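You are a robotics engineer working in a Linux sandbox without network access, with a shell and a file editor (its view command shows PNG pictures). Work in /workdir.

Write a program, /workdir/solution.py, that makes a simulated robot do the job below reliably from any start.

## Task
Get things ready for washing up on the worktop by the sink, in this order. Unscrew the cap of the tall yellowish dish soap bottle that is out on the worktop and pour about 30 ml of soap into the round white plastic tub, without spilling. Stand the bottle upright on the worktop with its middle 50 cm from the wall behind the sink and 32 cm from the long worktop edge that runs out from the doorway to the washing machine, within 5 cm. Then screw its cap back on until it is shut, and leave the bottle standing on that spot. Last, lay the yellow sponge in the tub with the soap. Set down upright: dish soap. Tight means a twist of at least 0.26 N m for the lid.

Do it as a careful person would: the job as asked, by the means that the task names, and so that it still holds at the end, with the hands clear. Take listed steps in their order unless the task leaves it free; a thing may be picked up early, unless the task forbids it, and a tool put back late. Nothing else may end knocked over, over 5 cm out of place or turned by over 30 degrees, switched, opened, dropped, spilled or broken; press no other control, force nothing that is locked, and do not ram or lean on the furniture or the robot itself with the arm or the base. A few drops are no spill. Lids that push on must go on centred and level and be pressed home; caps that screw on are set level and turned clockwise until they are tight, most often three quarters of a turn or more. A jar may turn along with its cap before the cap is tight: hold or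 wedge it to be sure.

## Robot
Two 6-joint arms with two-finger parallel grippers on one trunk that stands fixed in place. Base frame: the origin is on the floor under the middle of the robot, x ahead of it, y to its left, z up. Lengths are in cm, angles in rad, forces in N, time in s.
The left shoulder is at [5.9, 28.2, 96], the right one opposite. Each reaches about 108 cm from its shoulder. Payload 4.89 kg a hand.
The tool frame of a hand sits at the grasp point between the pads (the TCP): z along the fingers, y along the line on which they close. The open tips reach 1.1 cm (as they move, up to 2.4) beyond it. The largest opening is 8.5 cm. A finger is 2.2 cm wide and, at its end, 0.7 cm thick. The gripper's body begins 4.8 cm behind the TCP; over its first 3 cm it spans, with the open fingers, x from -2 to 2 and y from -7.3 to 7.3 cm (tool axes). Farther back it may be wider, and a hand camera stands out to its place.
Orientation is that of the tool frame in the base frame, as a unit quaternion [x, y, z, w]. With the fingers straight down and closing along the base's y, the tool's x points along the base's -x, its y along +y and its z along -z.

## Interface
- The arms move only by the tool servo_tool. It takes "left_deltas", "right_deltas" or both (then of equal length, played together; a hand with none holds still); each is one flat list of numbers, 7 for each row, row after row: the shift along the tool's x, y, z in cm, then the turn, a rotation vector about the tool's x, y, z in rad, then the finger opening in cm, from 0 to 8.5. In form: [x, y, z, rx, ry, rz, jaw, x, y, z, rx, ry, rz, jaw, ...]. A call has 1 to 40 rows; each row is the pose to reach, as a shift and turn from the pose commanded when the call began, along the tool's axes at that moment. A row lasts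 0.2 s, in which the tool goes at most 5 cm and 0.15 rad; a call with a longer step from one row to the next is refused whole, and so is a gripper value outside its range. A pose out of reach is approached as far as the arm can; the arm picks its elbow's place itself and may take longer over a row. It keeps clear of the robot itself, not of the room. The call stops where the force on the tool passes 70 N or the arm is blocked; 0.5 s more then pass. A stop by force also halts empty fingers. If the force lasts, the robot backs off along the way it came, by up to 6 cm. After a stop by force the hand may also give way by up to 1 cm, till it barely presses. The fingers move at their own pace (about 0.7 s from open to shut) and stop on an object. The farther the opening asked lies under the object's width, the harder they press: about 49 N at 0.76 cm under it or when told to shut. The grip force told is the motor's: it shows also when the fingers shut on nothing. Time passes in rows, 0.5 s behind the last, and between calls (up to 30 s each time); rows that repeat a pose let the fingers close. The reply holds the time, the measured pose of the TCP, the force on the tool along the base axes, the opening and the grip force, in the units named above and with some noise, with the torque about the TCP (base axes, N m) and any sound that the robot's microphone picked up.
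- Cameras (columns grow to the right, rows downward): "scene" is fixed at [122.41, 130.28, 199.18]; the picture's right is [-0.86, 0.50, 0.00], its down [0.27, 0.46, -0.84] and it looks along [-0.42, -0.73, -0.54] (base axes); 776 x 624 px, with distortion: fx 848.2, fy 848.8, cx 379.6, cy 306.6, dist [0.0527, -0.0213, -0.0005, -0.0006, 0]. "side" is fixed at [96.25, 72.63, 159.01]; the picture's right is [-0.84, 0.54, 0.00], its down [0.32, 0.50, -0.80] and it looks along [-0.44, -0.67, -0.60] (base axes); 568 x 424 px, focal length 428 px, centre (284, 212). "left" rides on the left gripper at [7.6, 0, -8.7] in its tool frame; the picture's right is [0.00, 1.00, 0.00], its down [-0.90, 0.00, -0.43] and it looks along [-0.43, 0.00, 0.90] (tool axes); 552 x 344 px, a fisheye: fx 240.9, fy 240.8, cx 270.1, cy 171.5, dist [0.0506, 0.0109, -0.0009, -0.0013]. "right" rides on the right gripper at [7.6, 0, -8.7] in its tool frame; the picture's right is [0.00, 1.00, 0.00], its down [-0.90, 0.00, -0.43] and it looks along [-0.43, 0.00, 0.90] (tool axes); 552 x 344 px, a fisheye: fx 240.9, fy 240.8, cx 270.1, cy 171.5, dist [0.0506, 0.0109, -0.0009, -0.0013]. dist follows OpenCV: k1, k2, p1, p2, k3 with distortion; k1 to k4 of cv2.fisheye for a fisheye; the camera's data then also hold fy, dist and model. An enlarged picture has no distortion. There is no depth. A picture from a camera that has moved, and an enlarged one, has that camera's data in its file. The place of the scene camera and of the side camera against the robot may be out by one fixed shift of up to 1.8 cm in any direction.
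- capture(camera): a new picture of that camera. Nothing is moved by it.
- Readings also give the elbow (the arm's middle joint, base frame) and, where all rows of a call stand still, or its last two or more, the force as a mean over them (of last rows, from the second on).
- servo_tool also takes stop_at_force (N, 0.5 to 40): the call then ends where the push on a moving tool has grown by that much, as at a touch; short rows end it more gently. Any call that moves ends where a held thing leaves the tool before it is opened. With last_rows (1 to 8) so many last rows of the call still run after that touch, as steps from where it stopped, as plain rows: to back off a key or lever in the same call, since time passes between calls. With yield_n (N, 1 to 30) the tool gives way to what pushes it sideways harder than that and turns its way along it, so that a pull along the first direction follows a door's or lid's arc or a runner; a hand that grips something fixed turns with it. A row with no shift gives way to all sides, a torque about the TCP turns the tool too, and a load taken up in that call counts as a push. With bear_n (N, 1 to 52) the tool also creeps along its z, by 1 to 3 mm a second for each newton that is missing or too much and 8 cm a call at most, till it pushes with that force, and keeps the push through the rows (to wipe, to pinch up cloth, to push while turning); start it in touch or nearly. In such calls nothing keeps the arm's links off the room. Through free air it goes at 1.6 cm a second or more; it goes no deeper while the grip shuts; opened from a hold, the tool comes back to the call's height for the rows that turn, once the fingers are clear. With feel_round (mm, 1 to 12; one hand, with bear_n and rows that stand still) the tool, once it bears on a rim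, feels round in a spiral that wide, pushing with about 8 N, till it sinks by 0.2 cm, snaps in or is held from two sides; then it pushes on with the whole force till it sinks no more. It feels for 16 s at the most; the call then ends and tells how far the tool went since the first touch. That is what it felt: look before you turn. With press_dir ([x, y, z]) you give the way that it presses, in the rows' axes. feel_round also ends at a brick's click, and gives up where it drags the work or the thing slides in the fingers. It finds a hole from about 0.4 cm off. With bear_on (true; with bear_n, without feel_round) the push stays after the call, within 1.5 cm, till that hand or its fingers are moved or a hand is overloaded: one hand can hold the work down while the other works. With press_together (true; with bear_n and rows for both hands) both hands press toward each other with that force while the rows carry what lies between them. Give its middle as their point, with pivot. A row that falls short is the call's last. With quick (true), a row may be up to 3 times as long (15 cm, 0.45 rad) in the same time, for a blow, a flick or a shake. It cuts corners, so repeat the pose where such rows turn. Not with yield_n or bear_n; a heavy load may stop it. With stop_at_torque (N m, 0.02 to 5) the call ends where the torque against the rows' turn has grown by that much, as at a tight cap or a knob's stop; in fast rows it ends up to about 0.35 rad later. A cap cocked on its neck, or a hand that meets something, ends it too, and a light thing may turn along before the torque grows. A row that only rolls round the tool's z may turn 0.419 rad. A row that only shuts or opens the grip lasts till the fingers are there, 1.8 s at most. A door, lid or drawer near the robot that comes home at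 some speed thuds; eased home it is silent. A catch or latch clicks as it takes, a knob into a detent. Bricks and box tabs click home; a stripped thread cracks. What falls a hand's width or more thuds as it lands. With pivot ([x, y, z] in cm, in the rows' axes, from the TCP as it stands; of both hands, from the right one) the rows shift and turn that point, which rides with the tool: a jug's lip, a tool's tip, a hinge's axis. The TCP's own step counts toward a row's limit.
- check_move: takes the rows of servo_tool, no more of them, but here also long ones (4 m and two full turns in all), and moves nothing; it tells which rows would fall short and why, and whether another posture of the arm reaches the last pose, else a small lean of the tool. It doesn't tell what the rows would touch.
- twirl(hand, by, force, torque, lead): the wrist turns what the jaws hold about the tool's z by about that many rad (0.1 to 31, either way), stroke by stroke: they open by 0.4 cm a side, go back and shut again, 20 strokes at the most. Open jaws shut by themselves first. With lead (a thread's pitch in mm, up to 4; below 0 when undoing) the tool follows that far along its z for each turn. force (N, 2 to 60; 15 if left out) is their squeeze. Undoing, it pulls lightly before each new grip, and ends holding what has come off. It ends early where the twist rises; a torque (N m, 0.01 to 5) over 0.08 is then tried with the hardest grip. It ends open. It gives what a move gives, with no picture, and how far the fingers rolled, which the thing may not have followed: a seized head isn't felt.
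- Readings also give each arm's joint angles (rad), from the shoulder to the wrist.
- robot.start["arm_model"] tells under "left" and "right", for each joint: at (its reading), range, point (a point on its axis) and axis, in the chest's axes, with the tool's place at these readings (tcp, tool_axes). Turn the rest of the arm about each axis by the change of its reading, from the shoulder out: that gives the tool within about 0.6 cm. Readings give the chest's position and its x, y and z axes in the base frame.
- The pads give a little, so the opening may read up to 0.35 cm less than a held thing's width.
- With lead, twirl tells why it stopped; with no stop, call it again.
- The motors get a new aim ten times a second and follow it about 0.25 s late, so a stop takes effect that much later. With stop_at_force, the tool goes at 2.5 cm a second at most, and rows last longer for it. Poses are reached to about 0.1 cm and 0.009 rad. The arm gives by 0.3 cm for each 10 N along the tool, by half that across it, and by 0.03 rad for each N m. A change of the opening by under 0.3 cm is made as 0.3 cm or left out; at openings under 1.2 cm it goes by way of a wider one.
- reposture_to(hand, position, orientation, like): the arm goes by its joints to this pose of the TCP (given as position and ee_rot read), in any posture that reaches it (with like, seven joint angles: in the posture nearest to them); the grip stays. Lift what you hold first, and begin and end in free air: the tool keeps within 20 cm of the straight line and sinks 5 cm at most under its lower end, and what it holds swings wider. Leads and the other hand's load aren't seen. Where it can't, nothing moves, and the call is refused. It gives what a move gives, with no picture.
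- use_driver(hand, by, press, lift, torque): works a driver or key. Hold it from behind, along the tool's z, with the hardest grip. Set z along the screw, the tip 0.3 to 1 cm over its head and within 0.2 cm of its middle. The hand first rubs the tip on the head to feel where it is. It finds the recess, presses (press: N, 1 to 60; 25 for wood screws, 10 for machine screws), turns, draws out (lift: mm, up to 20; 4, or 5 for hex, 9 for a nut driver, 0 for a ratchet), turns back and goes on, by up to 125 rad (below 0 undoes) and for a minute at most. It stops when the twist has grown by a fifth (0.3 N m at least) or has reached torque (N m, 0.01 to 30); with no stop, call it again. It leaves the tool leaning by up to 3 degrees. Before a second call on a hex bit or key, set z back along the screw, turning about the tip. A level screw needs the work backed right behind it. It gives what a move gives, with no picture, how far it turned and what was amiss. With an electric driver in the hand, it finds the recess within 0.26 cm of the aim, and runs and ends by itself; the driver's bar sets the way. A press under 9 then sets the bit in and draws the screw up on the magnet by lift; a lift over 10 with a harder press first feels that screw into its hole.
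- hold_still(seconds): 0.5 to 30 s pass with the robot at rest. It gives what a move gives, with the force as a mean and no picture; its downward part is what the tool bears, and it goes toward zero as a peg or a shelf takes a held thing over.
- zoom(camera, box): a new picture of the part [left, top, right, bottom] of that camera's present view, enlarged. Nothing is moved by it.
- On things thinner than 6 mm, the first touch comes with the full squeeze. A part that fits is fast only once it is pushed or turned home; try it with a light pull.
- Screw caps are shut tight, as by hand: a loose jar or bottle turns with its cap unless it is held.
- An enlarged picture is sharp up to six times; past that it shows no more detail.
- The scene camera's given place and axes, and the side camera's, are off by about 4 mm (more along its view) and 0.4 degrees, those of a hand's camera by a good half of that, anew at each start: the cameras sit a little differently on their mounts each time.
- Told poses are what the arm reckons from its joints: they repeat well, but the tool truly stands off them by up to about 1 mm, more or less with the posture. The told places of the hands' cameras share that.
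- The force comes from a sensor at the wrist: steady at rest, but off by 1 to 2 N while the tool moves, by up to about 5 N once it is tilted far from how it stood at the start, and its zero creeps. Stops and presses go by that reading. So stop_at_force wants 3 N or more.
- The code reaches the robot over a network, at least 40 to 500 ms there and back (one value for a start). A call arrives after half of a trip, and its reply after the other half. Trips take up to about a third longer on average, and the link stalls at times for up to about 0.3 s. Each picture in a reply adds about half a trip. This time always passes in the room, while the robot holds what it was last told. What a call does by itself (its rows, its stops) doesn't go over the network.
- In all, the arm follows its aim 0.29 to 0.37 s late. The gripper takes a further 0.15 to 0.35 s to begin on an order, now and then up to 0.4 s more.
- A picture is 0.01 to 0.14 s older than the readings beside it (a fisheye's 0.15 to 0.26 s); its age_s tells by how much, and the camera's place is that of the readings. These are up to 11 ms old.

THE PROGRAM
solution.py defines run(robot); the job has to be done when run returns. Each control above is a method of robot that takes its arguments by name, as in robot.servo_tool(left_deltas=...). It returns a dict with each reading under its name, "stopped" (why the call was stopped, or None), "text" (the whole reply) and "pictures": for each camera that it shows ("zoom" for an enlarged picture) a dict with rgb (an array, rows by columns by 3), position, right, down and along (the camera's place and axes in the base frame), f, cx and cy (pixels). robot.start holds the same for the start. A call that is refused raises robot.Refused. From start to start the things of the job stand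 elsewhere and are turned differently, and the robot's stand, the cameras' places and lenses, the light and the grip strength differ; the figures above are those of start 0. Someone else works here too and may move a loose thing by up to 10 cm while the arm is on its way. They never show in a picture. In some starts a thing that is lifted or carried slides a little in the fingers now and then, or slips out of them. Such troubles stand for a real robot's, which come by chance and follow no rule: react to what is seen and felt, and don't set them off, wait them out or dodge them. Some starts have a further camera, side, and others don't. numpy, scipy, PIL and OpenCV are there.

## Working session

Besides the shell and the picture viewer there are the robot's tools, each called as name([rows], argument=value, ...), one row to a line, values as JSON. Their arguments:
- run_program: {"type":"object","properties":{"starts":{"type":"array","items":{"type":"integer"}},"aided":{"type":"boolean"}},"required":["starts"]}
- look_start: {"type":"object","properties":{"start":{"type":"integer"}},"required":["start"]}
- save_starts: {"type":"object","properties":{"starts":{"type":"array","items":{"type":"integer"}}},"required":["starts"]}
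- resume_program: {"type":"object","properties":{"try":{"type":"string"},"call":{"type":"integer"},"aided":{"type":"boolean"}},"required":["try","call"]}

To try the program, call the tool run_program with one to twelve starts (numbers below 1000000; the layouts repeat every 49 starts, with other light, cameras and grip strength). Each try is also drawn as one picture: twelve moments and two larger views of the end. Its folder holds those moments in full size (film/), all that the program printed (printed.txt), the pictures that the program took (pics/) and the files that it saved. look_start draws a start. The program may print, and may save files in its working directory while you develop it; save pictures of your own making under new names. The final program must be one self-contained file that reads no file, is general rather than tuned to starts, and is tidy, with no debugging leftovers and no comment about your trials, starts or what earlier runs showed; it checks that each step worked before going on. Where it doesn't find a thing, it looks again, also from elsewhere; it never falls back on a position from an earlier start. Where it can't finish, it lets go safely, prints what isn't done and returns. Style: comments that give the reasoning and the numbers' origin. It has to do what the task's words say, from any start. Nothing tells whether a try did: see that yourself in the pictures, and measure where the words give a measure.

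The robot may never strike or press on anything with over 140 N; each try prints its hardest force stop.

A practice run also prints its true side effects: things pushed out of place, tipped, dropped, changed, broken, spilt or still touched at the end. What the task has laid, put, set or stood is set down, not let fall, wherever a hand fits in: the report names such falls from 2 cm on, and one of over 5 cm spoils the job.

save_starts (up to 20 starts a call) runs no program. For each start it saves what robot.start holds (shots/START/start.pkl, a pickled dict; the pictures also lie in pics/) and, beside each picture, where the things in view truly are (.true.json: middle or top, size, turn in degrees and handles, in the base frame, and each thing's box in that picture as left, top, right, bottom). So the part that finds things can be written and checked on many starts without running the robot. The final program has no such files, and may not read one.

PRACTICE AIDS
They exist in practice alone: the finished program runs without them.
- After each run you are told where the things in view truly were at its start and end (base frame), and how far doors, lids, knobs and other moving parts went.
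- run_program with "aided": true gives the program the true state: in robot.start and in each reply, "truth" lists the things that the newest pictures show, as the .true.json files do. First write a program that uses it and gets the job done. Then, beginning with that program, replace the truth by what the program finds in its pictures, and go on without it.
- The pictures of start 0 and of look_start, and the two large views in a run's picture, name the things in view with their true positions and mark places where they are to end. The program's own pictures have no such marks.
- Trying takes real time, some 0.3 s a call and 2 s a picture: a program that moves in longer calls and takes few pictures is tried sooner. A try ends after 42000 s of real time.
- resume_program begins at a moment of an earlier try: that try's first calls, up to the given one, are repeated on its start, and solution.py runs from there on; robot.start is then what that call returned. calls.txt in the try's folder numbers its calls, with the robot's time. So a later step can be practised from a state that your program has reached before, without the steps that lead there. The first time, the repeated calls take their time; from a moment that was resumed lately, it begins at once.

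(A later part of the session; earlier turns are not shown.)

run_program(starts=[0,1,6,11,23,24], aided=true)

```text
start 0: the program ran to its end; ended at 195 s after 107 calls; force stops 0; side effects: dish soap is still touched; dish soap/cap is still touched; picture: runs/014_start0/film.png
truly, at the start (base frame, cm): dish soap middle [76.7, 33.0, 101.0], turned -43.0 degrees; food tub middle [64.0, 3.6, 93.5], turned -30.0 degrees; sink side worktop top [74.0, 6.0, 90.0], turned 180.0 degrees; sponge middle [65.0, -23.5, 93.0]
truly, at the end (base frame, cm): dish soap middle [58.5, 13.1, 110.1], turned 25.0 degrees; food tub middle [64.0, 3.6, 93.5], turned -30.0 degrees; sink side worktop top [74.0, 6.0, 90.0], turned 180.0 degrees; sponge middle [65.0, -23.5, 93.0]; lid middle [55.1, 78.9, 95.1], turned -28.0 degrees; water glass middle [81.0, 53.5, 94.8], turned 180.0 degrees; coffee mill drawer middle [88.0, 64.0, 93.0], slid to -0.0 (shut 0.0, open 7.5); coffee mill middle [90.0, 64.0, 98.9], turned -90.0 degrees; cleaning cloth middle [63.5, -21.9, 90.7], its own corners [[73.4, -10.7, 90.4], [71.1, -16.3, 90.8], [61.7, -32.4, 90.2], [71.9, -31.3, 90.3]], 60% lying open; bread grater middle [92.5, 88.5, 103.4], turned -90.0 degrees; coffee mill crank middle [90.0, 58.2, 109.4], turned to -0.0 degrees (shut 0.0, open 360.0); bread grater crank middle [98.0, 80.0, 100.1], turned to -0.0 degrees (shut 0.0, open 360.0)
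truly, parts that move: citrus press lever turns from 0 (shut) to 76 (open) degrees: -0 at the start, -0 to -0 on the way, -0 at the end; coffee mill crank turns from 0 (shut) to 360 (open) degrees: -0 at the start, -0 to -0 on the way, -0 at the end; coffee mill drawer slides from 0 (shut) to 75 (open) mm: -0 at the start, -0 to -0 on the way, -0 at the end; bread grater crank turns from 0 (shut) to 360 (open) degrees: -0 at the start, -0 to -0 on the way, -0 at the end
 [67.85, 31.36, 113.26] F[0.4, -0.4, 0.2] T[0.06, 0.1, 0.03] w4.6 |r [68.14, 31.87, 102.42] F[-0.3, -0.1, -3.3] T[0.16, -0.1, -0.05] w4.24 []
   #55 110.1 |l [67.95, 31.95, 113.25] F[-0.3, -0.3, -0.1] T[0.01, -0.03, 0.01] w4.6 |r [68.15, 31.86, 102.42] F[-0.2, -0.2, -3.4] T[0.16, -0.11, -0.02] w4.24 []
   #56 111.8 |l [67.95, 31.97, 113.25] F[-0.2, 0.2, 0.3] T[-0.09, 0.03, -0.03] w3.15 |r [68.15, 31.87, 102.41] F[0.5, 0.0, -3.9] T[0.16, -0.11, 0.03] w4.24 []
#56 112s regrip_cap -> [ 68.38  31.72 111.68]
   #57 116.2 |l [67.88, 31.46, 113.37] F[1.0, 3.2, 1.1] T[0.12, 0.07, 0.04] w3.15 |r [68.13, 31.82, 102.44] F[-1.0, -2.9, -3.4] T[0.33, -0.03, -0.13] w4.24 []
   #58 117.9 |l [67.94, 31.4, 114.07] F[1.0, 0.9, -1.5] T[0.05, -0.05, 0.01] w3.15 |r [68.11, 31.89, 102.43] F[-1.7, -0.8, -1.9] T[0.17, -0.13, -0.11] w4.24 []
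   #59 119.2 |l [67.92, 31.41, 115.32] F[0.2, -0.2, -0.2] T[0.04, 0.04, 0.01] w3.15 |r [68.14, 31.9, 102.4] F[-0.6, -0.2, -2.0] T[0.03, 0.02, -0.05] w4.24 []
   #60 121.7 |l [67.87, 31.72, 115.34] F[0.2, 0.0, -0.3] T[0.01, 0.03, 0.0] w3.15 |r [68.15, 31.9, 102.4] F[-0.5, -0.3, -2.2] T[0.07, -0.01, -0.03] w4.24 []
#60 122s unscrew -> None
   lid [68.1, 31.7, 114.0] -74.0 1 bottle [68.1, 31.9, 101.2] 41.0 1
   #63 note tub [ 0.  -0.3  3.5]
   lid [55.1, 78.9, 95.1] -28.0 1 bottle [68.1, 31.9, 101.1] 41.0 1
   ~dish soap now [68.1, 31.9, 103.2] 41.0 1
   ~dish soap now [68.1, 31.9, 110.2] 41.0 1
pour az 32.99106360808326
   ~dish soap now [58.1, 12.3, 109.8] 32.0 1
   lid [55.1, 78.9, 95.1] -28.0 1 bottle [58.1, 12.3, 109.8] 32.0 1
   ~dish soap now [57.6, 13.1, 102.9] 32.0 61
   #74 note tub [0.5 0.6 3.5]
   ~dish soap now [58.1, 14.1, 102.9] 32.0 61
   ~dish soap now [58.6, 13.2, 109.8] 32.0 1
DIP 98 2 150.1
   lid [55.1, 78.9, 95.1] -28.0 1 bottle [58.7, 13.2, 109.8] 32.0 1
   ~dish soap now [58.1, 14.1, 102.9] 32.0 60
   #82 note tub [0.5 0.7 3.5]
   ~dish soap now [58.6, 13.3, 109.7] 32.0 1
DIP 104 2 161.6
   lid [55.1, 78.9, 95.1] -28.0 1 bottle [58.6, 13.3, 109.8] 32.0 1
   ~dish soap now [58.1, 14.2, 102.9] 32.0 61
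   #90 note tub [0.5 0.6 3.5]
   ~dish soap now [58.6, 13.2, 109.8] 32.0 1
DIP 104 6 173.8
   lid [55.1, 78.9, 95.1] -28.0 1 bottle [58.6, 13.2, 109.8] 32.0 1
   ~dish soap now [58.0, 14.0, 102.9] 29.0 60
   #98 note tub [0.6 0.7 3.5]
   ~dish soap now [58.4, 13.1, 110.0] 25.0 1
DIP 110 2 185.7
   lid [55.1, 78.9, 95.1] -28.0 1 bottle [58.5, 13.1, 110.1] 25.0 0
   lid [55.1, 78.9, 95.1] -28.0 1 bottle [58.5, 13.1, 110.1] 25.0 0

start 1: the program ran to its end; ended at 185 s after 89 calls; force stops 0; side effects: dish soap is still touched; dish soap/cap is still touched; picture: runs/014_start1/film.png
truly, at the start (base frame, cm): dish soap middle [72.4, 34.6, 101.0], turned -133.0 degrees; food tub middle [67.9, -11.4, 93.5], turned -88.0 degrees; sink side worktop top [74.0, -4.0, 90.0], turned 180.0 degrees; sponge middle [65.0, -33.5, 93.0]; lid middle [72.4, 34.6, 111.5], turned -133.0 degrees
truly, at the end (base frame, cm): dish soap middle [63.7, -1.5, 109.8], turned -152.0 degrees; food tub middle [67.9, -11.4, 93.5], turned -88.0 degrees; sink side worktop top [74.0, -4.0, 90.0], turned 180.0 degrees; sponge middle [65.0, -33.5, 93.0]; lid middle [55.6, 68.8, 95.2], turned 147.0 degrees; coffee mill drawer middle [88.0, 54.0, 93.0], slid to -0.0 (shut 0.0, open 7.5); water glass middle [81.0, 43.5, 94.8], turned 180.0 degrees; cleaning cloth middle [63.5, -31.9, 90.7], its own corners [[73.4, -20.7, 90.4], [71.1, -26.3, 90.8], [61.7, -42.4, 90.2], [71.9, -41.3, 90.3]], 60% lying open; coffee mill middle [90.0, 54.0, 98.9], turned -90.0 degrees; full kitchen roll middle [79.2, -35.5, 100.7], turned 180.0 degrees; thin kitchen roll middle [92.4, -31.2, 102.3], turned 180.0 degrees; bread grater middle [92.5, 78.5, 103.4], turned -90.0 degrees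; coffee mill crank middle [90.0, 48.2, 109.4], turned to -0.0 degrees (shut 0.0, open 360.0); bread grater crank middle [98.0, 70.0, 100.1], turned to -0.0 degrees (shut 0.0, open 360.0); roll holder middle [90.5, -31.2, 103.7], turned 180.0 degrees
truly, parts that move: coffee mill crank turns from 0 (shut) to 360 (open) degrees: -0 at the start, -0 to -0 on the way, -0 at the end; citrus press lever turns from 0 (shut) to 76 (open) degrees: -0 at the start, -0 to -0 on the way, -0 at the end; coffee mill drawer slides from 0 (shut) to 75 (open) mm: -0 at the start, -0 to -0 on the way, -0 at the end; bread grater crank turns from 0 (shut) to 360 (open) degrees: -0 at the start, -0 to -0 on the way, -0 at the end
4.06, 113.23] F[-2.6, 0.0, 0.2] T[-0.06, -0.29, 0.06] w3.15 |r [72.73, 34.09, 102.43] F[-2.2, -0.4, -1.8] T[0.23, -0.22, -0.23] w4.29 []
#38 89s regrip_cap -> [ 73.11  33.75 111.68]
   #39 93.4 |l [72.6, 33.55, 113.42] F[-0.9, 3.5, 2.1] T[0.28, -0.22, -0.02] w3.15 |r [72.76, 33.96, 102.47] F[-3.8, -5.3, -2.5] T[0.59, -0.32, -0.25] w4.29 []
   #40 95.4 |l [72.64, 33.46, 114.1] F[-1.2, 0.0, -0.1] T[0.08, -0.21, -0.04] w3.15 |r [72.71, 34.1, 102.49] F[-3.1, -0.8, -2.3] T[0.3, -0.3, -0.23] w4.29 []
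   #41 96.9 |l [72.58, 33.41, 115.35] F[-1.5, -0.2, 0.3] T[0.04, -0.18, -0.06] w3.15 |r [72.72, 34.09, 102.49] F[-2.5, -0.5, -2.0] T[0.28, -0.25, -0.19] w4.29 []
   #42 99.6 |l [72.54, 33.78, 115.32] F[-2.2, -0.2, -0.2] T[0.07, -0.32, 0.02] w3.15 |r [72.72, 34.09, 102.49] F[-2.4, -0.5, -2.1] T[0.27, -0.27, -0.2] w4.29 []
#42 100s unscrew -> None
   lid [72.7, 33.7, 113.9] 112.0 1 bottle [72.8, 34.2, 101.1] -131.0 2
   #45 note tub [ 0.5  -0.95  3.5 ]
   lid [55.6, 68.8, 95.2] 147.0 1 bottle [72.8, 34.2, 101.1] -131.0 2
   ~dish soap now [72.8, 34.2, 103.0] -131.0 2
   ~dish soap now [72.7, 34.0, 107.9] -131.0 2
   #50 113.1 |l [55.41, 68.69, 96.6] F[-1.7, -0.4, 0.3] T[0.09, -0.21, -0.03] w3.15 |r [72.68, 33.94, 109.3] F[-2.2, -0.7, -5.1] T[0.28, -0.29, -0.21] w4.29 ['right hand out of reach, approached as far as the arm can: row 3 (row 3: joint 3 at its end (1 is at the shoul']
pour az 25.41520934456213
   ~dish soap now [63.8, -2.6, 109.7] -152.0 2
   lid [55.6, 68.8, 95.2] 147.0 1 bottle [63.8, -2.6, 109.7] -152.0 2
   ~dish soap now [63.4, -1.7, 102.9] -155.0 61
   #56 note tub [0.2  0.15 3.5 ]
   ~dish soap now [63.2, -0.5, 102.9] -155.0 61
   ~dish soap now [63.6, -1.4, 109.7] -152.0 2
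DIP 98 2 133.0
   lid [55.6, 68.8, 95.2] 147.0 1 bottle [63.6, -1.4, 109.7] -152.0 2
   ~dish soap now [63.2, -0.6, 102.9] -155.0 61
   #64 note tub [0.3  0.15 3.5 ]
   ~dish soap now [63.7, -1.4, 109.8] -152.0 2
DIP 104 2 146.4
   lid [55.6, 68.8, 95.2] 147.0 1 bottle [63.7, -1.4, 109.7] -152.0 2
   ~dish soap now [63.3, -0.6, 102.9] -155.0 61
   #72 note tub [0.3  0.15 3.5 ]
   ~dish soap now [63.7, -1.4, 109.8] -152.0 3
DIP 104 6 160.5
   lid [55.6, 68.8, 95.2] 147.0 1 bottle [63.7, -1.5, 109.8] -152.0 2
   ~dish soap now [63.3, -0.6, 102.9] -155.0 61
   #80 note tub NOT FOUND
   ~dish soap now [63.7, -1.5, 109.8] -152.0 3
DIP 110 2 174.2
   lid [55.6, 68.8, 95.2] 147.0 1 bottle [63.7, -1.5, 109.8] -152.0 3
   lid [55.6, 68.8, 95.2] 147.0 1 bottle [63.7, -1.5, 109.8] -152.0 3

start 6: the program crashed; ended at 97 s after 46 calls; force stops 0; side effects: dish soap is still touched; picture: runs/014_start6/film.png
truly, at the start (base frame, cm): dish soap middle [52.4, 21.5, 101.0], turned -100.0 degrees; food tub middle [59.9, 1.7, 93.5], turned 148.0 degrees; sink side worktop top [74.0, -4.0, 90.0], turned 180.0 degrees; sponge middle [65.0, -33.5, 93.0]; lid middle [52.4, 21.5, 111.5], turned -100.0 degrees; cleaning cloth middle [63.5, -31.9, 90.7], its own corners [[73.4, -20.7, 90.4], [71.1, -26.3, 90.8], [61.7, -42.4, 90.2], [71.9, -41.3, 90.3]], 60% lying open
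truly, at the end (base frame, cm): dish soap middle [52.5, 21.4, 101.1], turned -99.0 degrees; food tub middle [59.9, 1.7, 93.5], turned 148.0 degrees; sink side worktop top [74.0, -4.0, 90.0], turned 180.0 degrees; sponge middle [65.0, -33.5, 93.0]; lid middle [64.8, 68.6, 90.8], turned -179.0 degrees; coffee mill drawer middle [88.0, 54.0, 93.0], slid to -0.0 (shut 0.0, open 7.5); coffee mill middle [90.0, 54.0, 98.9], turned -90.0 degrees; water glass middle [81.0, 43.5, 94.8], turned 180.0 degrees; bread grater middle [92.5, 78.5, 103.4], turned -90.0 degrees; bread grater crank middle [98.0, 70.0, 100.1], turned to -0.0 degrees (shut 0.0, open 360.0); coffee mill crank middle [90.0, 48.2, 109.4], turned to -0.0 degrees (shut 0.0, open 360.0); nutcracker middle [93.0, 96.0, 94.0], turned -90.0 degrees
truly, parts that move: coffee mill drawer slides from 0 (shut) to 75 (open) mm: -0 at the start, -0 to -0 on the way, -0 at the end; bread grater crank turns from 0 (shut) to 360 (open) degrees: -0 at the start, -0 to -0 on the way, -0 at the end; coffee mill crank turns from 0 (shut) to 360 (open) degrees: -0 at the start, -0 to -0 on the way, -0 at the end
-1.5, -1.7] T[0.22, -0.02, 0.06] w4.59 |r [52.59, 21.35, 102.41] F[-0.3, 1.2, -1.5] T[0.19, -0.06, -0.04] w4.25 []
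   #37 76.8 |l [52.56, 21.46, 113.26] F[1.0, -0.5, -0.4] T[0.06, 0.11, -0.03] w4.59 |r [52.59, 21.35, 102.41] F[-0.7, 1.3, -1.5] T[0.19, -0.08, -0.11] w4.25 []
   #38 78.4 |l [52.58, 21.47, 113.27] F[1.4, -0.4, 0.1] T[0.1, 0.06, -0.03] w3.15 |r [52.58, 21.35, 102.41] F[-1.1, 1.5, -1.3] T[0.16, -0.1, -0.09] w4.25 []
#38 78s regrip_cap -> [ 52.9   21.13 111.68]
   #39 82.7 |l [52.32, 20.95, 113.38] F[1.8, 1.7, 0.5] T[0.31, -0.08, 0.06] w3.15 |r [52.56, 21.24, 102.47] F[-2.9, -2.5, -1.7] T[0.37, -0.19, -0.17] w4.25 []
   #40 84.5 |l [52.33, 20.96, 114.12] F[0.7, -1.3, -1.7] T[0.2, 0.01, 0.05] w3.15 |r [52.57, 21.34, 102.44] F[-0.8, 1.0, -1.6] T[0.16, -0.1, -0.12] w4.25 []
   #41 85.8 |l [52.31, 20.96, 115.33] F[-0.1, -1.2, -1.4] T[0.15, -0.08, 0.03] w3.15 |r [52.57, 21.34, 102.44] F[-0.1, 0.9, -1.9] T[0.21, -0.11, -0.04] w4.25 []
   #42 88.3 |l [52.35, 21.25, 115.33] F[0.6, -1.4, -1.1] T[0.17, 0.02, 0.05] w3.15 |r [52.56, 21.34, 102.44] F[-0.3, 1.0, -1.8] T[0.19, -0.1, -0.05] w4.25 []
#42 88s unscrew -> None
   lid [52.5, 21.1, 113.9] 146.0 1 bottle [52.5, 21.4, 101.1] -99.0 2
   #45 note tub [ 6.65 -6.15  3.5 ]
   #46 97.0 |l [63.49, 68.57, 98.89] F[0.1, -1.5, -1.3] T[0.22, -0.02, 0.05] w2.0 |r [52.56, 21.34, 102.44] F[-0.7, 1.4, -1.5] T[0.15, -0.07, -0.11] w4.25 ['heard: thud', 'stopped in row 31 (left hand): the held thing left the tool; the commanded pose is now the measured one']
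Traceback (most recent call last):
  File "solution.py", line 922, in run
    j.park_cap();level()
    ~~~~~~~~~~^^
  File "solution.py", line 832, in park_cap
    left.travel(best_of([(left.clearance([pose]), 5 / apart(pose[0], room.things["bottle"]), pose)
    ~~~~~~~~~~~^^^^^^^^^^^^^^^^^^^^^^^^^^^^^^^^^^^^^^^^^^^^^^^^^^^^^^^^^^^^^^^^^^^^^^^^^^^^^^^^^^^
  File "solution.py", line 530, in travel
    raise Trouble(f"the {self.name} hand did not get there: {stopped}")
<run_path>.Trouble: the left hand did not get there: stopped in row 31 (left hand): the held thing left the tool; the commanded pose is now the measured one

start 11: the program crashed; ended at 138 s after 64 calls; force stops 0; side effects: dish soap/cap on the floor; dish soap is still touched; picture: runs/014_start11/film.png
truly, at the start (base frame, cm): dish soap middle [76.6, 35.1, 101.0], turned 59.0 degrees; food tub middle [94.1, 9.9, 93.5], turned -41.0 degrees; sink side worktop top [74.0, 6.0, 90.0], turned 180.0 degrees; sponge middle [65.0, -23.5, 93.0]; cleaning cloth middle [63.5, -21.9, 90.7], its own corners [[73.4, -10.7, 90.4], [71.1, -16.3, 90.8], [61.7, -32.4, 90.2], [71.9, -31.3, 90.3]], 60% lying open
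truly, at the end (base frame, cm): dish soap middle [68.8, 37.3, 101.1], turned 43.0 degrees; food tub middle [94.1, 9.9, 93.5], turned -41.0 degrees; sink side worktop top [74.0, 6.0, 90.0], turned 180.0 degrees; sponge middle [65.0, -23.5, 93.0]; water glass middle [81.0, 53.5, 94.8], turned 180.0 degrees; coffee mill crank middle [90.0, 58.2, 109.4], turned to -0.0 degrees (shut 0.0, open 360.0); citrus press middle [98.3, 41.0, 102.6], turned -90.0 degrees; coffee mill drawer middle [88.0, 64.0, 93.0], slid to -0.0 (shut 0.0, open 7.5); coffee mill middle [90.0, 64.0, 98.9], turned -90.0 degrees; citrus press lever middle [103.2, 41.0, 126.1], turned to -0.0 degrees (shut 0.0, open 76.0); bread grater middle [92.5, 88.5, 103.4], turned -90.0 degrees; bread grater crank middle [98.0, 80.0, 100.1], turned to -0.0 degrees (shut 0.0, open 360.0)
truly, parts that move: coffee mill crank turns from 0 (shut) to 360 (open) degrees: -0 at the start, -0 to -0 on the way, -0 at the end; citrus press lever turns from 0 (shut) to 76 (open) degrees: -0 at the start, -0 to -0 on the way, -0 at the end; coffee mill drawer slides from 0 (shut) to 75 (open) mm: -0 at the start, -0 to -0 on the way, -0 at the end; bread grater crank turns from 0 (shut) to 360 (open) degrees: -0 at the start, -0 to -0 on the way, -0 at the end
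] T[-0.13, -0.1, -0.1] w4.64 |r [68.83, 37.29, 102.37] F[-2.8, -5.4, -5.7] T[0.47, -0.43, 0.29] w4.26 []
   #55 118.0 |l [68.47, 37.46, 113.24] F[0.5, 0.3, 1.0] T[-0.01, 0.1, -0.06] w4.64 |r [68.83, 37.3, 102.37] F[-3.0, -5.3, -5.6] T[0.44, -0.42, 0.26] w4.26 []
   #56 119.7 |l [68.48, 37.48, 113.26] F[1.2, 1.3, 1.5] T[-0.05, 0.15, -0.1] w3.15 |r [68.82, 37.28, 102.37] F[-3.6, -6.3, -7.1] T[0.57, -0.52, 0.27] w4.26 []
#56 120s regrip_cap -> [ 68.92  37.22 111.68]
   #57 124.3 |l [68.45, 36.92, 113.38] F[-1.0, 2.0, 1.3] T[-0.17, -0.07, -0.12] w3.15 |r [68.83, 37.29, 102.37] F[-2.5, -6.3, -6.2] T[0.56, -0.46, 0.32] w4.26 []
   #58 126.3 |l [68.48, 36.88, 114.08] F[-1.6, 0.3, 0.8] T[-0.05, -0.18, -0.1] w3.15 |r [68.83, 37.3, 102.37] F[-2.7, -5.6, -5.9] T[0.47, -0.46, 0.32] w4.26 []
   #59 127.8 |l [68.52, 36.89, 115.36] F[-0.2, 0.0, -0.7] T[0.06, -0.08, -0.08] w3.15 |r [68.83, 37.29, 102.37] F[-2.6, -5.5, -5.9] T[0.47, -0.46, 0.31] w4.26 []
   #60 130.6 |l [68.38, 37.19, 115.35] F[-0.6, 0.2, 1.3] T[-0.01, 0.0, -0.07] w3.15 |r [68.83, 37.29, 102.38] F[-2.4, -5.3, -6.0] T[0.48, -0.46, 0.31] w4.26 []
#60 131s unscrew -> None
   lid [68.8, 37.1, 114.0] -72.0 1 bottle [68.8, 37.3, 101.1] 43.0 1
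   #63 note tub [0.15 0.15 3.5 ]
   #64 138.2 |l [56.23, 76.91, 112.4] F[-1.2, 0.0, 0.9] T[-0.01, -0.16, -0.08] w2.05 |r [68.84, 37.29, 102.38] F[-2.6, -5.4, -5.9] T[0.47, -0.47, 0.28] w4.26 ['heard: thud', 'stopped in row 21 (left hand): the held thing left the tool; the commanded pose is now the measured one']
Traceback (most recent call last):
  File "solution.py", line 922, in run
    j.park_cap();level()
    ~~~~~~~~~~^^
  File "solution.py", line 832, in park_cap
    left.travel(best_of([(left.clearance([pose]), 5 / apart(pose[0], room.things["bottle"]), pose)
    ~~~~~~~~~~~^^^^^^^^^^^^^^^^^^^^^^^^^^^^^^^^^^^^^^^^^^^^^^^^^^^^^^^^^^^^^^^^^^^^^^^^^^^^^^^^^^^
  File "solution.py", line 530, in travel
    raise Trouble(f"the {self.name} hand did not get there: {stopped}")
<run_path>.Trouble: the left hand did not get there: stopped in row 21 (left hand): the held thing left the tool; the commanded pose is now the measured one

start 23: the program ran to its end; ended at 217 s after 103 calls; force stops 0; side effects: dish soap is still touched; dish soap/cap is still touched; picture: runs/014_start23/film.png
truly, at the start (base frame, cm): dish soap middle [63.0, 29.4, 101.0], turned -22.0 degrees; food tub middle [85.2, -22.9, 93.5], turned 1.0 degrees; sink side worktop top [64.0, -9.0, 90.0], turned 180.0 degrees; sponge middle [55.0, -38.5, 93.0]; lid middle [63.0, 29.4, 111.5], turned -22.0 degrees
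truly, at the end (base frame, cm): dish soap middle [88.4, -12.5, 108.4], turned -13.0 degrees; food tub middle [85.2, -22.9, 93.5], turned 1.0 degrees; sink side worktop top [64.0, -9.0, 90.0], turned 180.0 degrees; sponge middle [55.0, -38.5, 93.0]; lid middle [46.0, 63.9, 95.1], turned -33.0 degrees; thin kitchen roll middle [82.4, -36.2, 102.3], turned 180.0 degrees; roll holder middle [80.5, -36.2, 103.7], turned 180.0 degrees; glass cleaner middle [81.7, -45.4, 103.2], turned 35.0 degrees; spray trigger middle [79.4, -47.0, 111.1], turned to -0.0 degrees (shut 0.0, open 20.0); coffee mill drawer middle [78.0, 49.0, 93.0], slid to -0.0 (shut 0.0, open 7.5); water glass middle [71.0, 38.5, 94.8], turned 180.0 degrees; full kitchen roll middle [69.2, -40.5, 100.7], turned 180.0 degrees; coffee mill middle [80.0, 49.0, 98.9], turned -90.0 degrees; citrus press middle [88.3, 26.0, 102.6], turned -90.0 degrees; citrus press lever middle [93.2, 26.0, 126.1], turned to -0.0 degrees (shut 0.0, open 76.0); bread grater middle [82.5, 73.5, 103.4], turned -90.0 degrees
truly, parts that move: coffee mill crank turns from 0 (shut) to 360 (open) degrees: -0 at the start, -0 to -0 on the way, -0 at the end; citrus press lever turns from 0 (shut) to 76 (open) degrees: -0 at the start, -0 to -0 on the way, -0 at the end; coffee mill drawer slides from 0 (shut) to 75 (open) mm: -0 at the start, -0 to -0 on the way, -0 at the end; bread grater crank turns from 0 (shut) to 360 (open) degrees: -0 at the start, -0 to -0 on the way, -0 at the end; spray trigger turns from 0 (shut) to 20 (open) degrees: -0 at the start, -0 to -0 on the way, -0 at the end
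0 110.1 |l [62.37, 29.54, 113.2] F[-0.8, 1.5, 0.0] T[-0.21, -0.13, -0.08] w4.61 |r [63.12, 29.61, 102.3] F[2.1, -3.9, 0.4] T[0.03, 0.08, 0.54] w4.23 []
   #51 113.7 |l [62.51, 30.08, 113.27] F[-0.5, 0.4, 0.1] T[-0.04, -0.06, 0.0] w4.61 |r [63.12, 29.61, 102.3] F[1.9, -3.8, 0.4] T[0.05, 0.09, 0.54] w4.23 []
   #52 115.5 |l [62.53, 30.11, 113.28] F[0.2, 1.2, 0.4] T[-0.01, -0.1, 0.0] w3.16 |r [63.1, 29.6, 102.28] F[1.1, -4.5, -0.1] T[0.13, -0.02, 0.51] w4.23 []
#52 116s regrip_cap -> [ 62.94  29.68 111.68]
   #53 120.1 |l [62.39, 29.45, 113.39] F[-0.6, -0.2, 3.0] T[-0.26, -0.04, -0.07] w3.16 |r [63.14, 29.66, 102.29] F[2.7, -2.3, 0.5] T[0.0, 0.06, 0.56] w4.23 []
   #54 122.0 |l [62.43, 29.48, 114.07] F[-0.2, 1.1, -0.1] T[-0.19, 0.02, -0.06] w3.16 |r [63.13, 29.62, 102.29] F[1.9, -3.6, 0.3] T[0.03, 0.1, 0.49] w4.23 []
   #55 123.7 |l [62.43, 29.48, 115.27] F[-0.7, 1.1, -0.1] T[-0.16, -0.11, -0.07] w3.16 |r [63.12, 29.61, 102.29] F[1.9, -3.7, 0.3] T[0.07, 0.07, 0.52] w4.23 []
   #56 126.4 |l [62.4, 29.82, 115.3] F[-0.7, 0.4, 0.7] T[-0.05, -0.06, -0.01] w3.16 |r [63.12, 29.62, 102.29] F[1.8, -4.0, 0.2] T[0.08, 0.07, 0.53] w4.23 []
#56 126s unscrew -> None
   lid [63.1, 29.7, 113.8] -74.0 1 bottle [63.1, 29.5, 101.0] 41.0 0
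   #59 note tub [0.45 0.05 3.5 ]
   lid [46.0, 63.9, 95.1] -33.0 1 bottle [63.1, 29.5, 101.0] 41.0 0
   ~dish soap now [63.1, 29.5, 103.0] 41.0 0
   ~dish soap now [63.1, 29.5, 110.0] 41.0 0
pour az -21.48114329022619
   ~dish soap now [89.5, -12.8, 109.7] -13.0 1
   lid [46.1, 63.9, 95.1] -33.0 0 bottle [89.5, -12.8, 109.7] -13.0 1
   ~dish soap now [89.8, -11.2, 102.5] -18.0 60
   #70 note tub [0.05 0.15 3.5 ]
   ~dish soap now [88.7, -12.6, 108.9] -13.0 2
DIP 98 2 163.7
   lid [46.0, 63.9, 95.1] -33.0 0 bottle [88.7, -12.6, 108.9] -13.0 2
   ~dish soap now [89.4, -10.9, 102.4] -19.0 60
   #78 note tub [0.05 0.15 3.5 ]
   ~dish soap now [88.7, -12.5, 108.9] -13.0 2
DIP 104 2 177.7
   lid [46.0, 63.9, 95.1] -33.0 0 bottle [88.7, -12.5, 108.9] -13.0 2
   ~dish soap now [89.4, -10.4, 102.1] -20.0 59
   #86 note tub [0.15 0.05 3.5 ]
   ~dish soap now [88.6, -12.6, 108.4] -13.0 3
DIP 104 6 192.2
   lid [46.0, 63.9, 95.1] -33.0 0 bottle [88.6, -12.6, 108.3] -13.0 3
   ~dish soap now [89.5, -10.5, 102.2] -20.0 60
   #94 note tub [-0.05  0.15  3.5 ]
   ~dish soap now [88.4, -12.5, 108.3] -13.0 3
DIP 110 2 206.4
   lid [46.1, 63.9, 95.1] -33.0 0 bottle [88.4, -12.5, 108.4] -13.0 3
   lid [46.0, 63.9, 95.1] -33.0 0 bottle [88.4, -12.5, 108.4] -13.0 3

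start 24: the program ran to its end; ended at 192 s after 107 calls; force stops 0; side effects: spilled 37 ml or g; dish soap is still touched; dish soap/cap is still touched; something was spilt; picture: runs/014_start24/film.png
truly, at the start (base frame, cm): dish soap middle [62.6, 36.9, 101.0], turned -88.0 degrees; food tub middle [49.7, -6.6, 93.5], turned 108.0 degrees; sink side worktop top [69.0, -14.0, 90.0], turned 180.0 degrees; sponge middle [59.9, -43.5, 93.0]; lid middle [62.6, 36.9, 111.5], turned -88.0 degrees
truly, at the end (base frame, cm): dish soap middle [59.8, 26.4, 109.2], turned -143.0 degrees; food tub middle [49.7, -6.6, 93.5], turned 108.0 degrees; sink side worktop top [69.0, -14.0, 90.0], turned 180.0 degrees; sponge middle [59.9, -43.5, 93.0]; lid middle [50.5, 58.5, 95.2], turned 134.0 degrees; water glass middle [76.0, 33.5, 94.8], turned 180.0 degrees; coffee mill crank middle [85.0, 38.2, 109.4], turned to -0.0 degrees (shut 0.0, open 360.0); coffee mill drawer middle [83.0, 44.0, 93.0], slid to -0.0 (shut 0.0, open 7.5); coffee mill middle [85.0, 44.0, 98.9], turned -90.0 degrees; citrus press middle [93.3, 21.0, 102.6], turned -90.0 degrees; citrus press lever middle [98.2, 21.0, 126.1], turned to -0.0 degrees (shut 0.0, open 76.0); bread grater middle [87.5, 68.5, 103.4], turned -90.0 degrees; bread grater crank middle [93.0, 60.0, 100.1], turned to -0.0 degrees (shut 0.0, open 360.0)
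truly, parts that move: coffee mill crank turns from 0 (shut) to 360 (open) degrees: -0 at the start, -0 to -0 on the way, -0 at the end; coffee mill drawer slides from 0 (shut) to 75 (open) mm: -0 at the start, -0 to -0 on the way, -0 at the end; citrus press lever turns from 0 (shut) to 76 (open) degrees: -0 at the start, -0 to -0 on the way, -0 at the end; bread grater crank turns from 0 (shut) to 360 (open) degrees: -0 at the start, -0 to -0 on the way, -0 at the end
 w4.25 []
   #54 104.2 |l [62.16, 36.64, 113.3] F[-0.2, 0.1, 0.2] T[0.03, -0.02, -0.01] w4.62 |r [62.75, 37.13, 102.41] F[0.7, 0.5, -3.4] T[0.07, -0.03, -0.03] w4.25 []
   #55 107.6 |l [62.18, 37.31, 113.28] F[-0.5, 0.6, -0.1] T[-0.04, -0.08, 0.02] w4.62 |r [62.74, 37.12, 102.41] F[0.5, 0.2, -3.7] T[0.1, -0.06, -0.02] w4.25 []
   #56 109.3 |l [62.19, 37.29, 113.28] F[-1.1, -0.3, 0.3] T[-0.04, -0.05, 0.01] w3.16 |r [62.76, 37.15, 102.39] F[1.3, 1.4, -3.6] T[0.04, 0.0, -0.02] w4.25 []
#56 109s regrip_cap -> [ 62.59  36.98 111.68]
   #57 113.7 |l [62.11, 36.69, 113.38] F[-0.2, 1.8, 0.3] T[0.04, -0.02, -0.02] w3.16 |r [62.74, 37.1, 102.39] F[0.7, -0.9, -3.6] T[0.22, -0.03, -0.02] w4.25 []
   #58 115.5 |l [62.13, 36.66, 114.14] F[0.0, -0.4, -0.3] T[0.11, -0.02, 0.0] w3.16 |r [62.75, 37.13, 102.4] F[0.6, 0.7, -3.5] T[0.11, -0.04, -0.04] w4.25 []
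   #59 116.8 |l [62.08, 36.65, 115.36] F[0.4, 0.4, -0.4] T[0.0, 0.03, -0.02] w3.16 |r [62.75, 37.13, 102.4] F[0.7, 0.6, -3.3] T[0.09, -0.02, -0.03] w4.25 []
   #60 119.4 |l [62.05, 37.0, 115.33] F[-0.1, 0.4, -0.5] T[-0.01, -0.04, 0.0] w3.16 |r [62.74, 37.13, 102.41] F[0.9, 0.5, -3.5] T[0.11, -0.03, 0.01] w4.25 []
#60 119s unscrew -> None
   lid [62.5, 37.0, 113.9] 109.0 0 bottle [62.5, 37.0, 101.1] -136.0 0
   #63 note tub [18.5 26.1  3.5]
   lid [50.5, 58.5, 95.2] 134.0 1 bottle [62.5, 37.0, 101.1] -136.0 0
   ~dish soap now [62.5, 37.0, 103.2] -136.0 0
   ~dish soap now [62.4, 37.0, 110.2] -136.0 0
pour az 44.67577512080301
   ~dish soap now [60.3, 26.9, 109.8] -141.0 0
   lid [50.5, 58.5, 95.2] 134.0 1 bottle [60.3, 26.9, 109.8] -141.0 0
   ~dish soap now [59.5, 27.7, 102.9] -139.0 60
   #74 note tub NOT FOUND
   ~dish soap now [60.0, 26.5, 109.8] -144.0 3
DIP 98 2 145.7
   lid [50.5, 58.5, 95.2] 134.0 1 bottle [60.0, 26.6, 109.8] -144.0 3
   ~dish soap now [59.3, 27.3, 102.9] -142.0 60
   #82 note tub NOT FOUND
   ~dish soap now [60.0, 26.5, 109.8] -144.0 3
DIP 104 2 157.9
   lid [50.5, 58.5, 95.2] 134.0 1 bottle [60.0, 26.5, 109.9] -144.0 3
   ~dish soap now [59.2, 27.3, 103.0] -142.0 60
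   #90 note tub NOT FOUND
   ~dish soap now [60.0, 26.6, 109.8] -144.0 3
DIP 104 6 170.6
   lid [50.5, 58.5, 95.2] 134.0 1 bottle [60.0, 26.5, 109.8] -144.0 3
   ~dish soap now [58.7, 27.5, 102.6] -142.0 60
   #98 note tub NOT FOUND
   ~dish soap now [59.8, 26.4, 109.2] -143.0 4
DIP 110 2 183.0
   lid [50.5, 58.5, 95.2] 134.0 1 bottle [59.8, 26.4, 109.2] -143.0 4
   lid [50.5, 58.5, 95.2] 134.0 1 bottle [59.8, 26.4, 109.2] -143.0 4
```

```bash
cd /workdir && ls && wc -l src/*.py dev/*.py
```

```text
dev
pics
runs
shots
solution.py
src
start0
  146 src/a_geometry.py
   68 src/b_room.py
   41 src/c_view.py
  163 src/d_find.py
  140 src/e_hands.py
  251 src/f_job.py
   39 src/g_pour.py
   42 dev/geo.py
   45 dev/h_log.py
   27 dev/h_pour.py
   31 dev/h_survey.py
   30 dev/kin.py
    5 dev/lib.py
    5 dev/make.py
   58 dev/mock.py
   15 dev/mont.py
   12 dev/overview.py
   22 dev/plan.py
   62 dev/rig.py
   14 dev/t_posture.py
   21 dev/t_sponge.py
 1237 total
```

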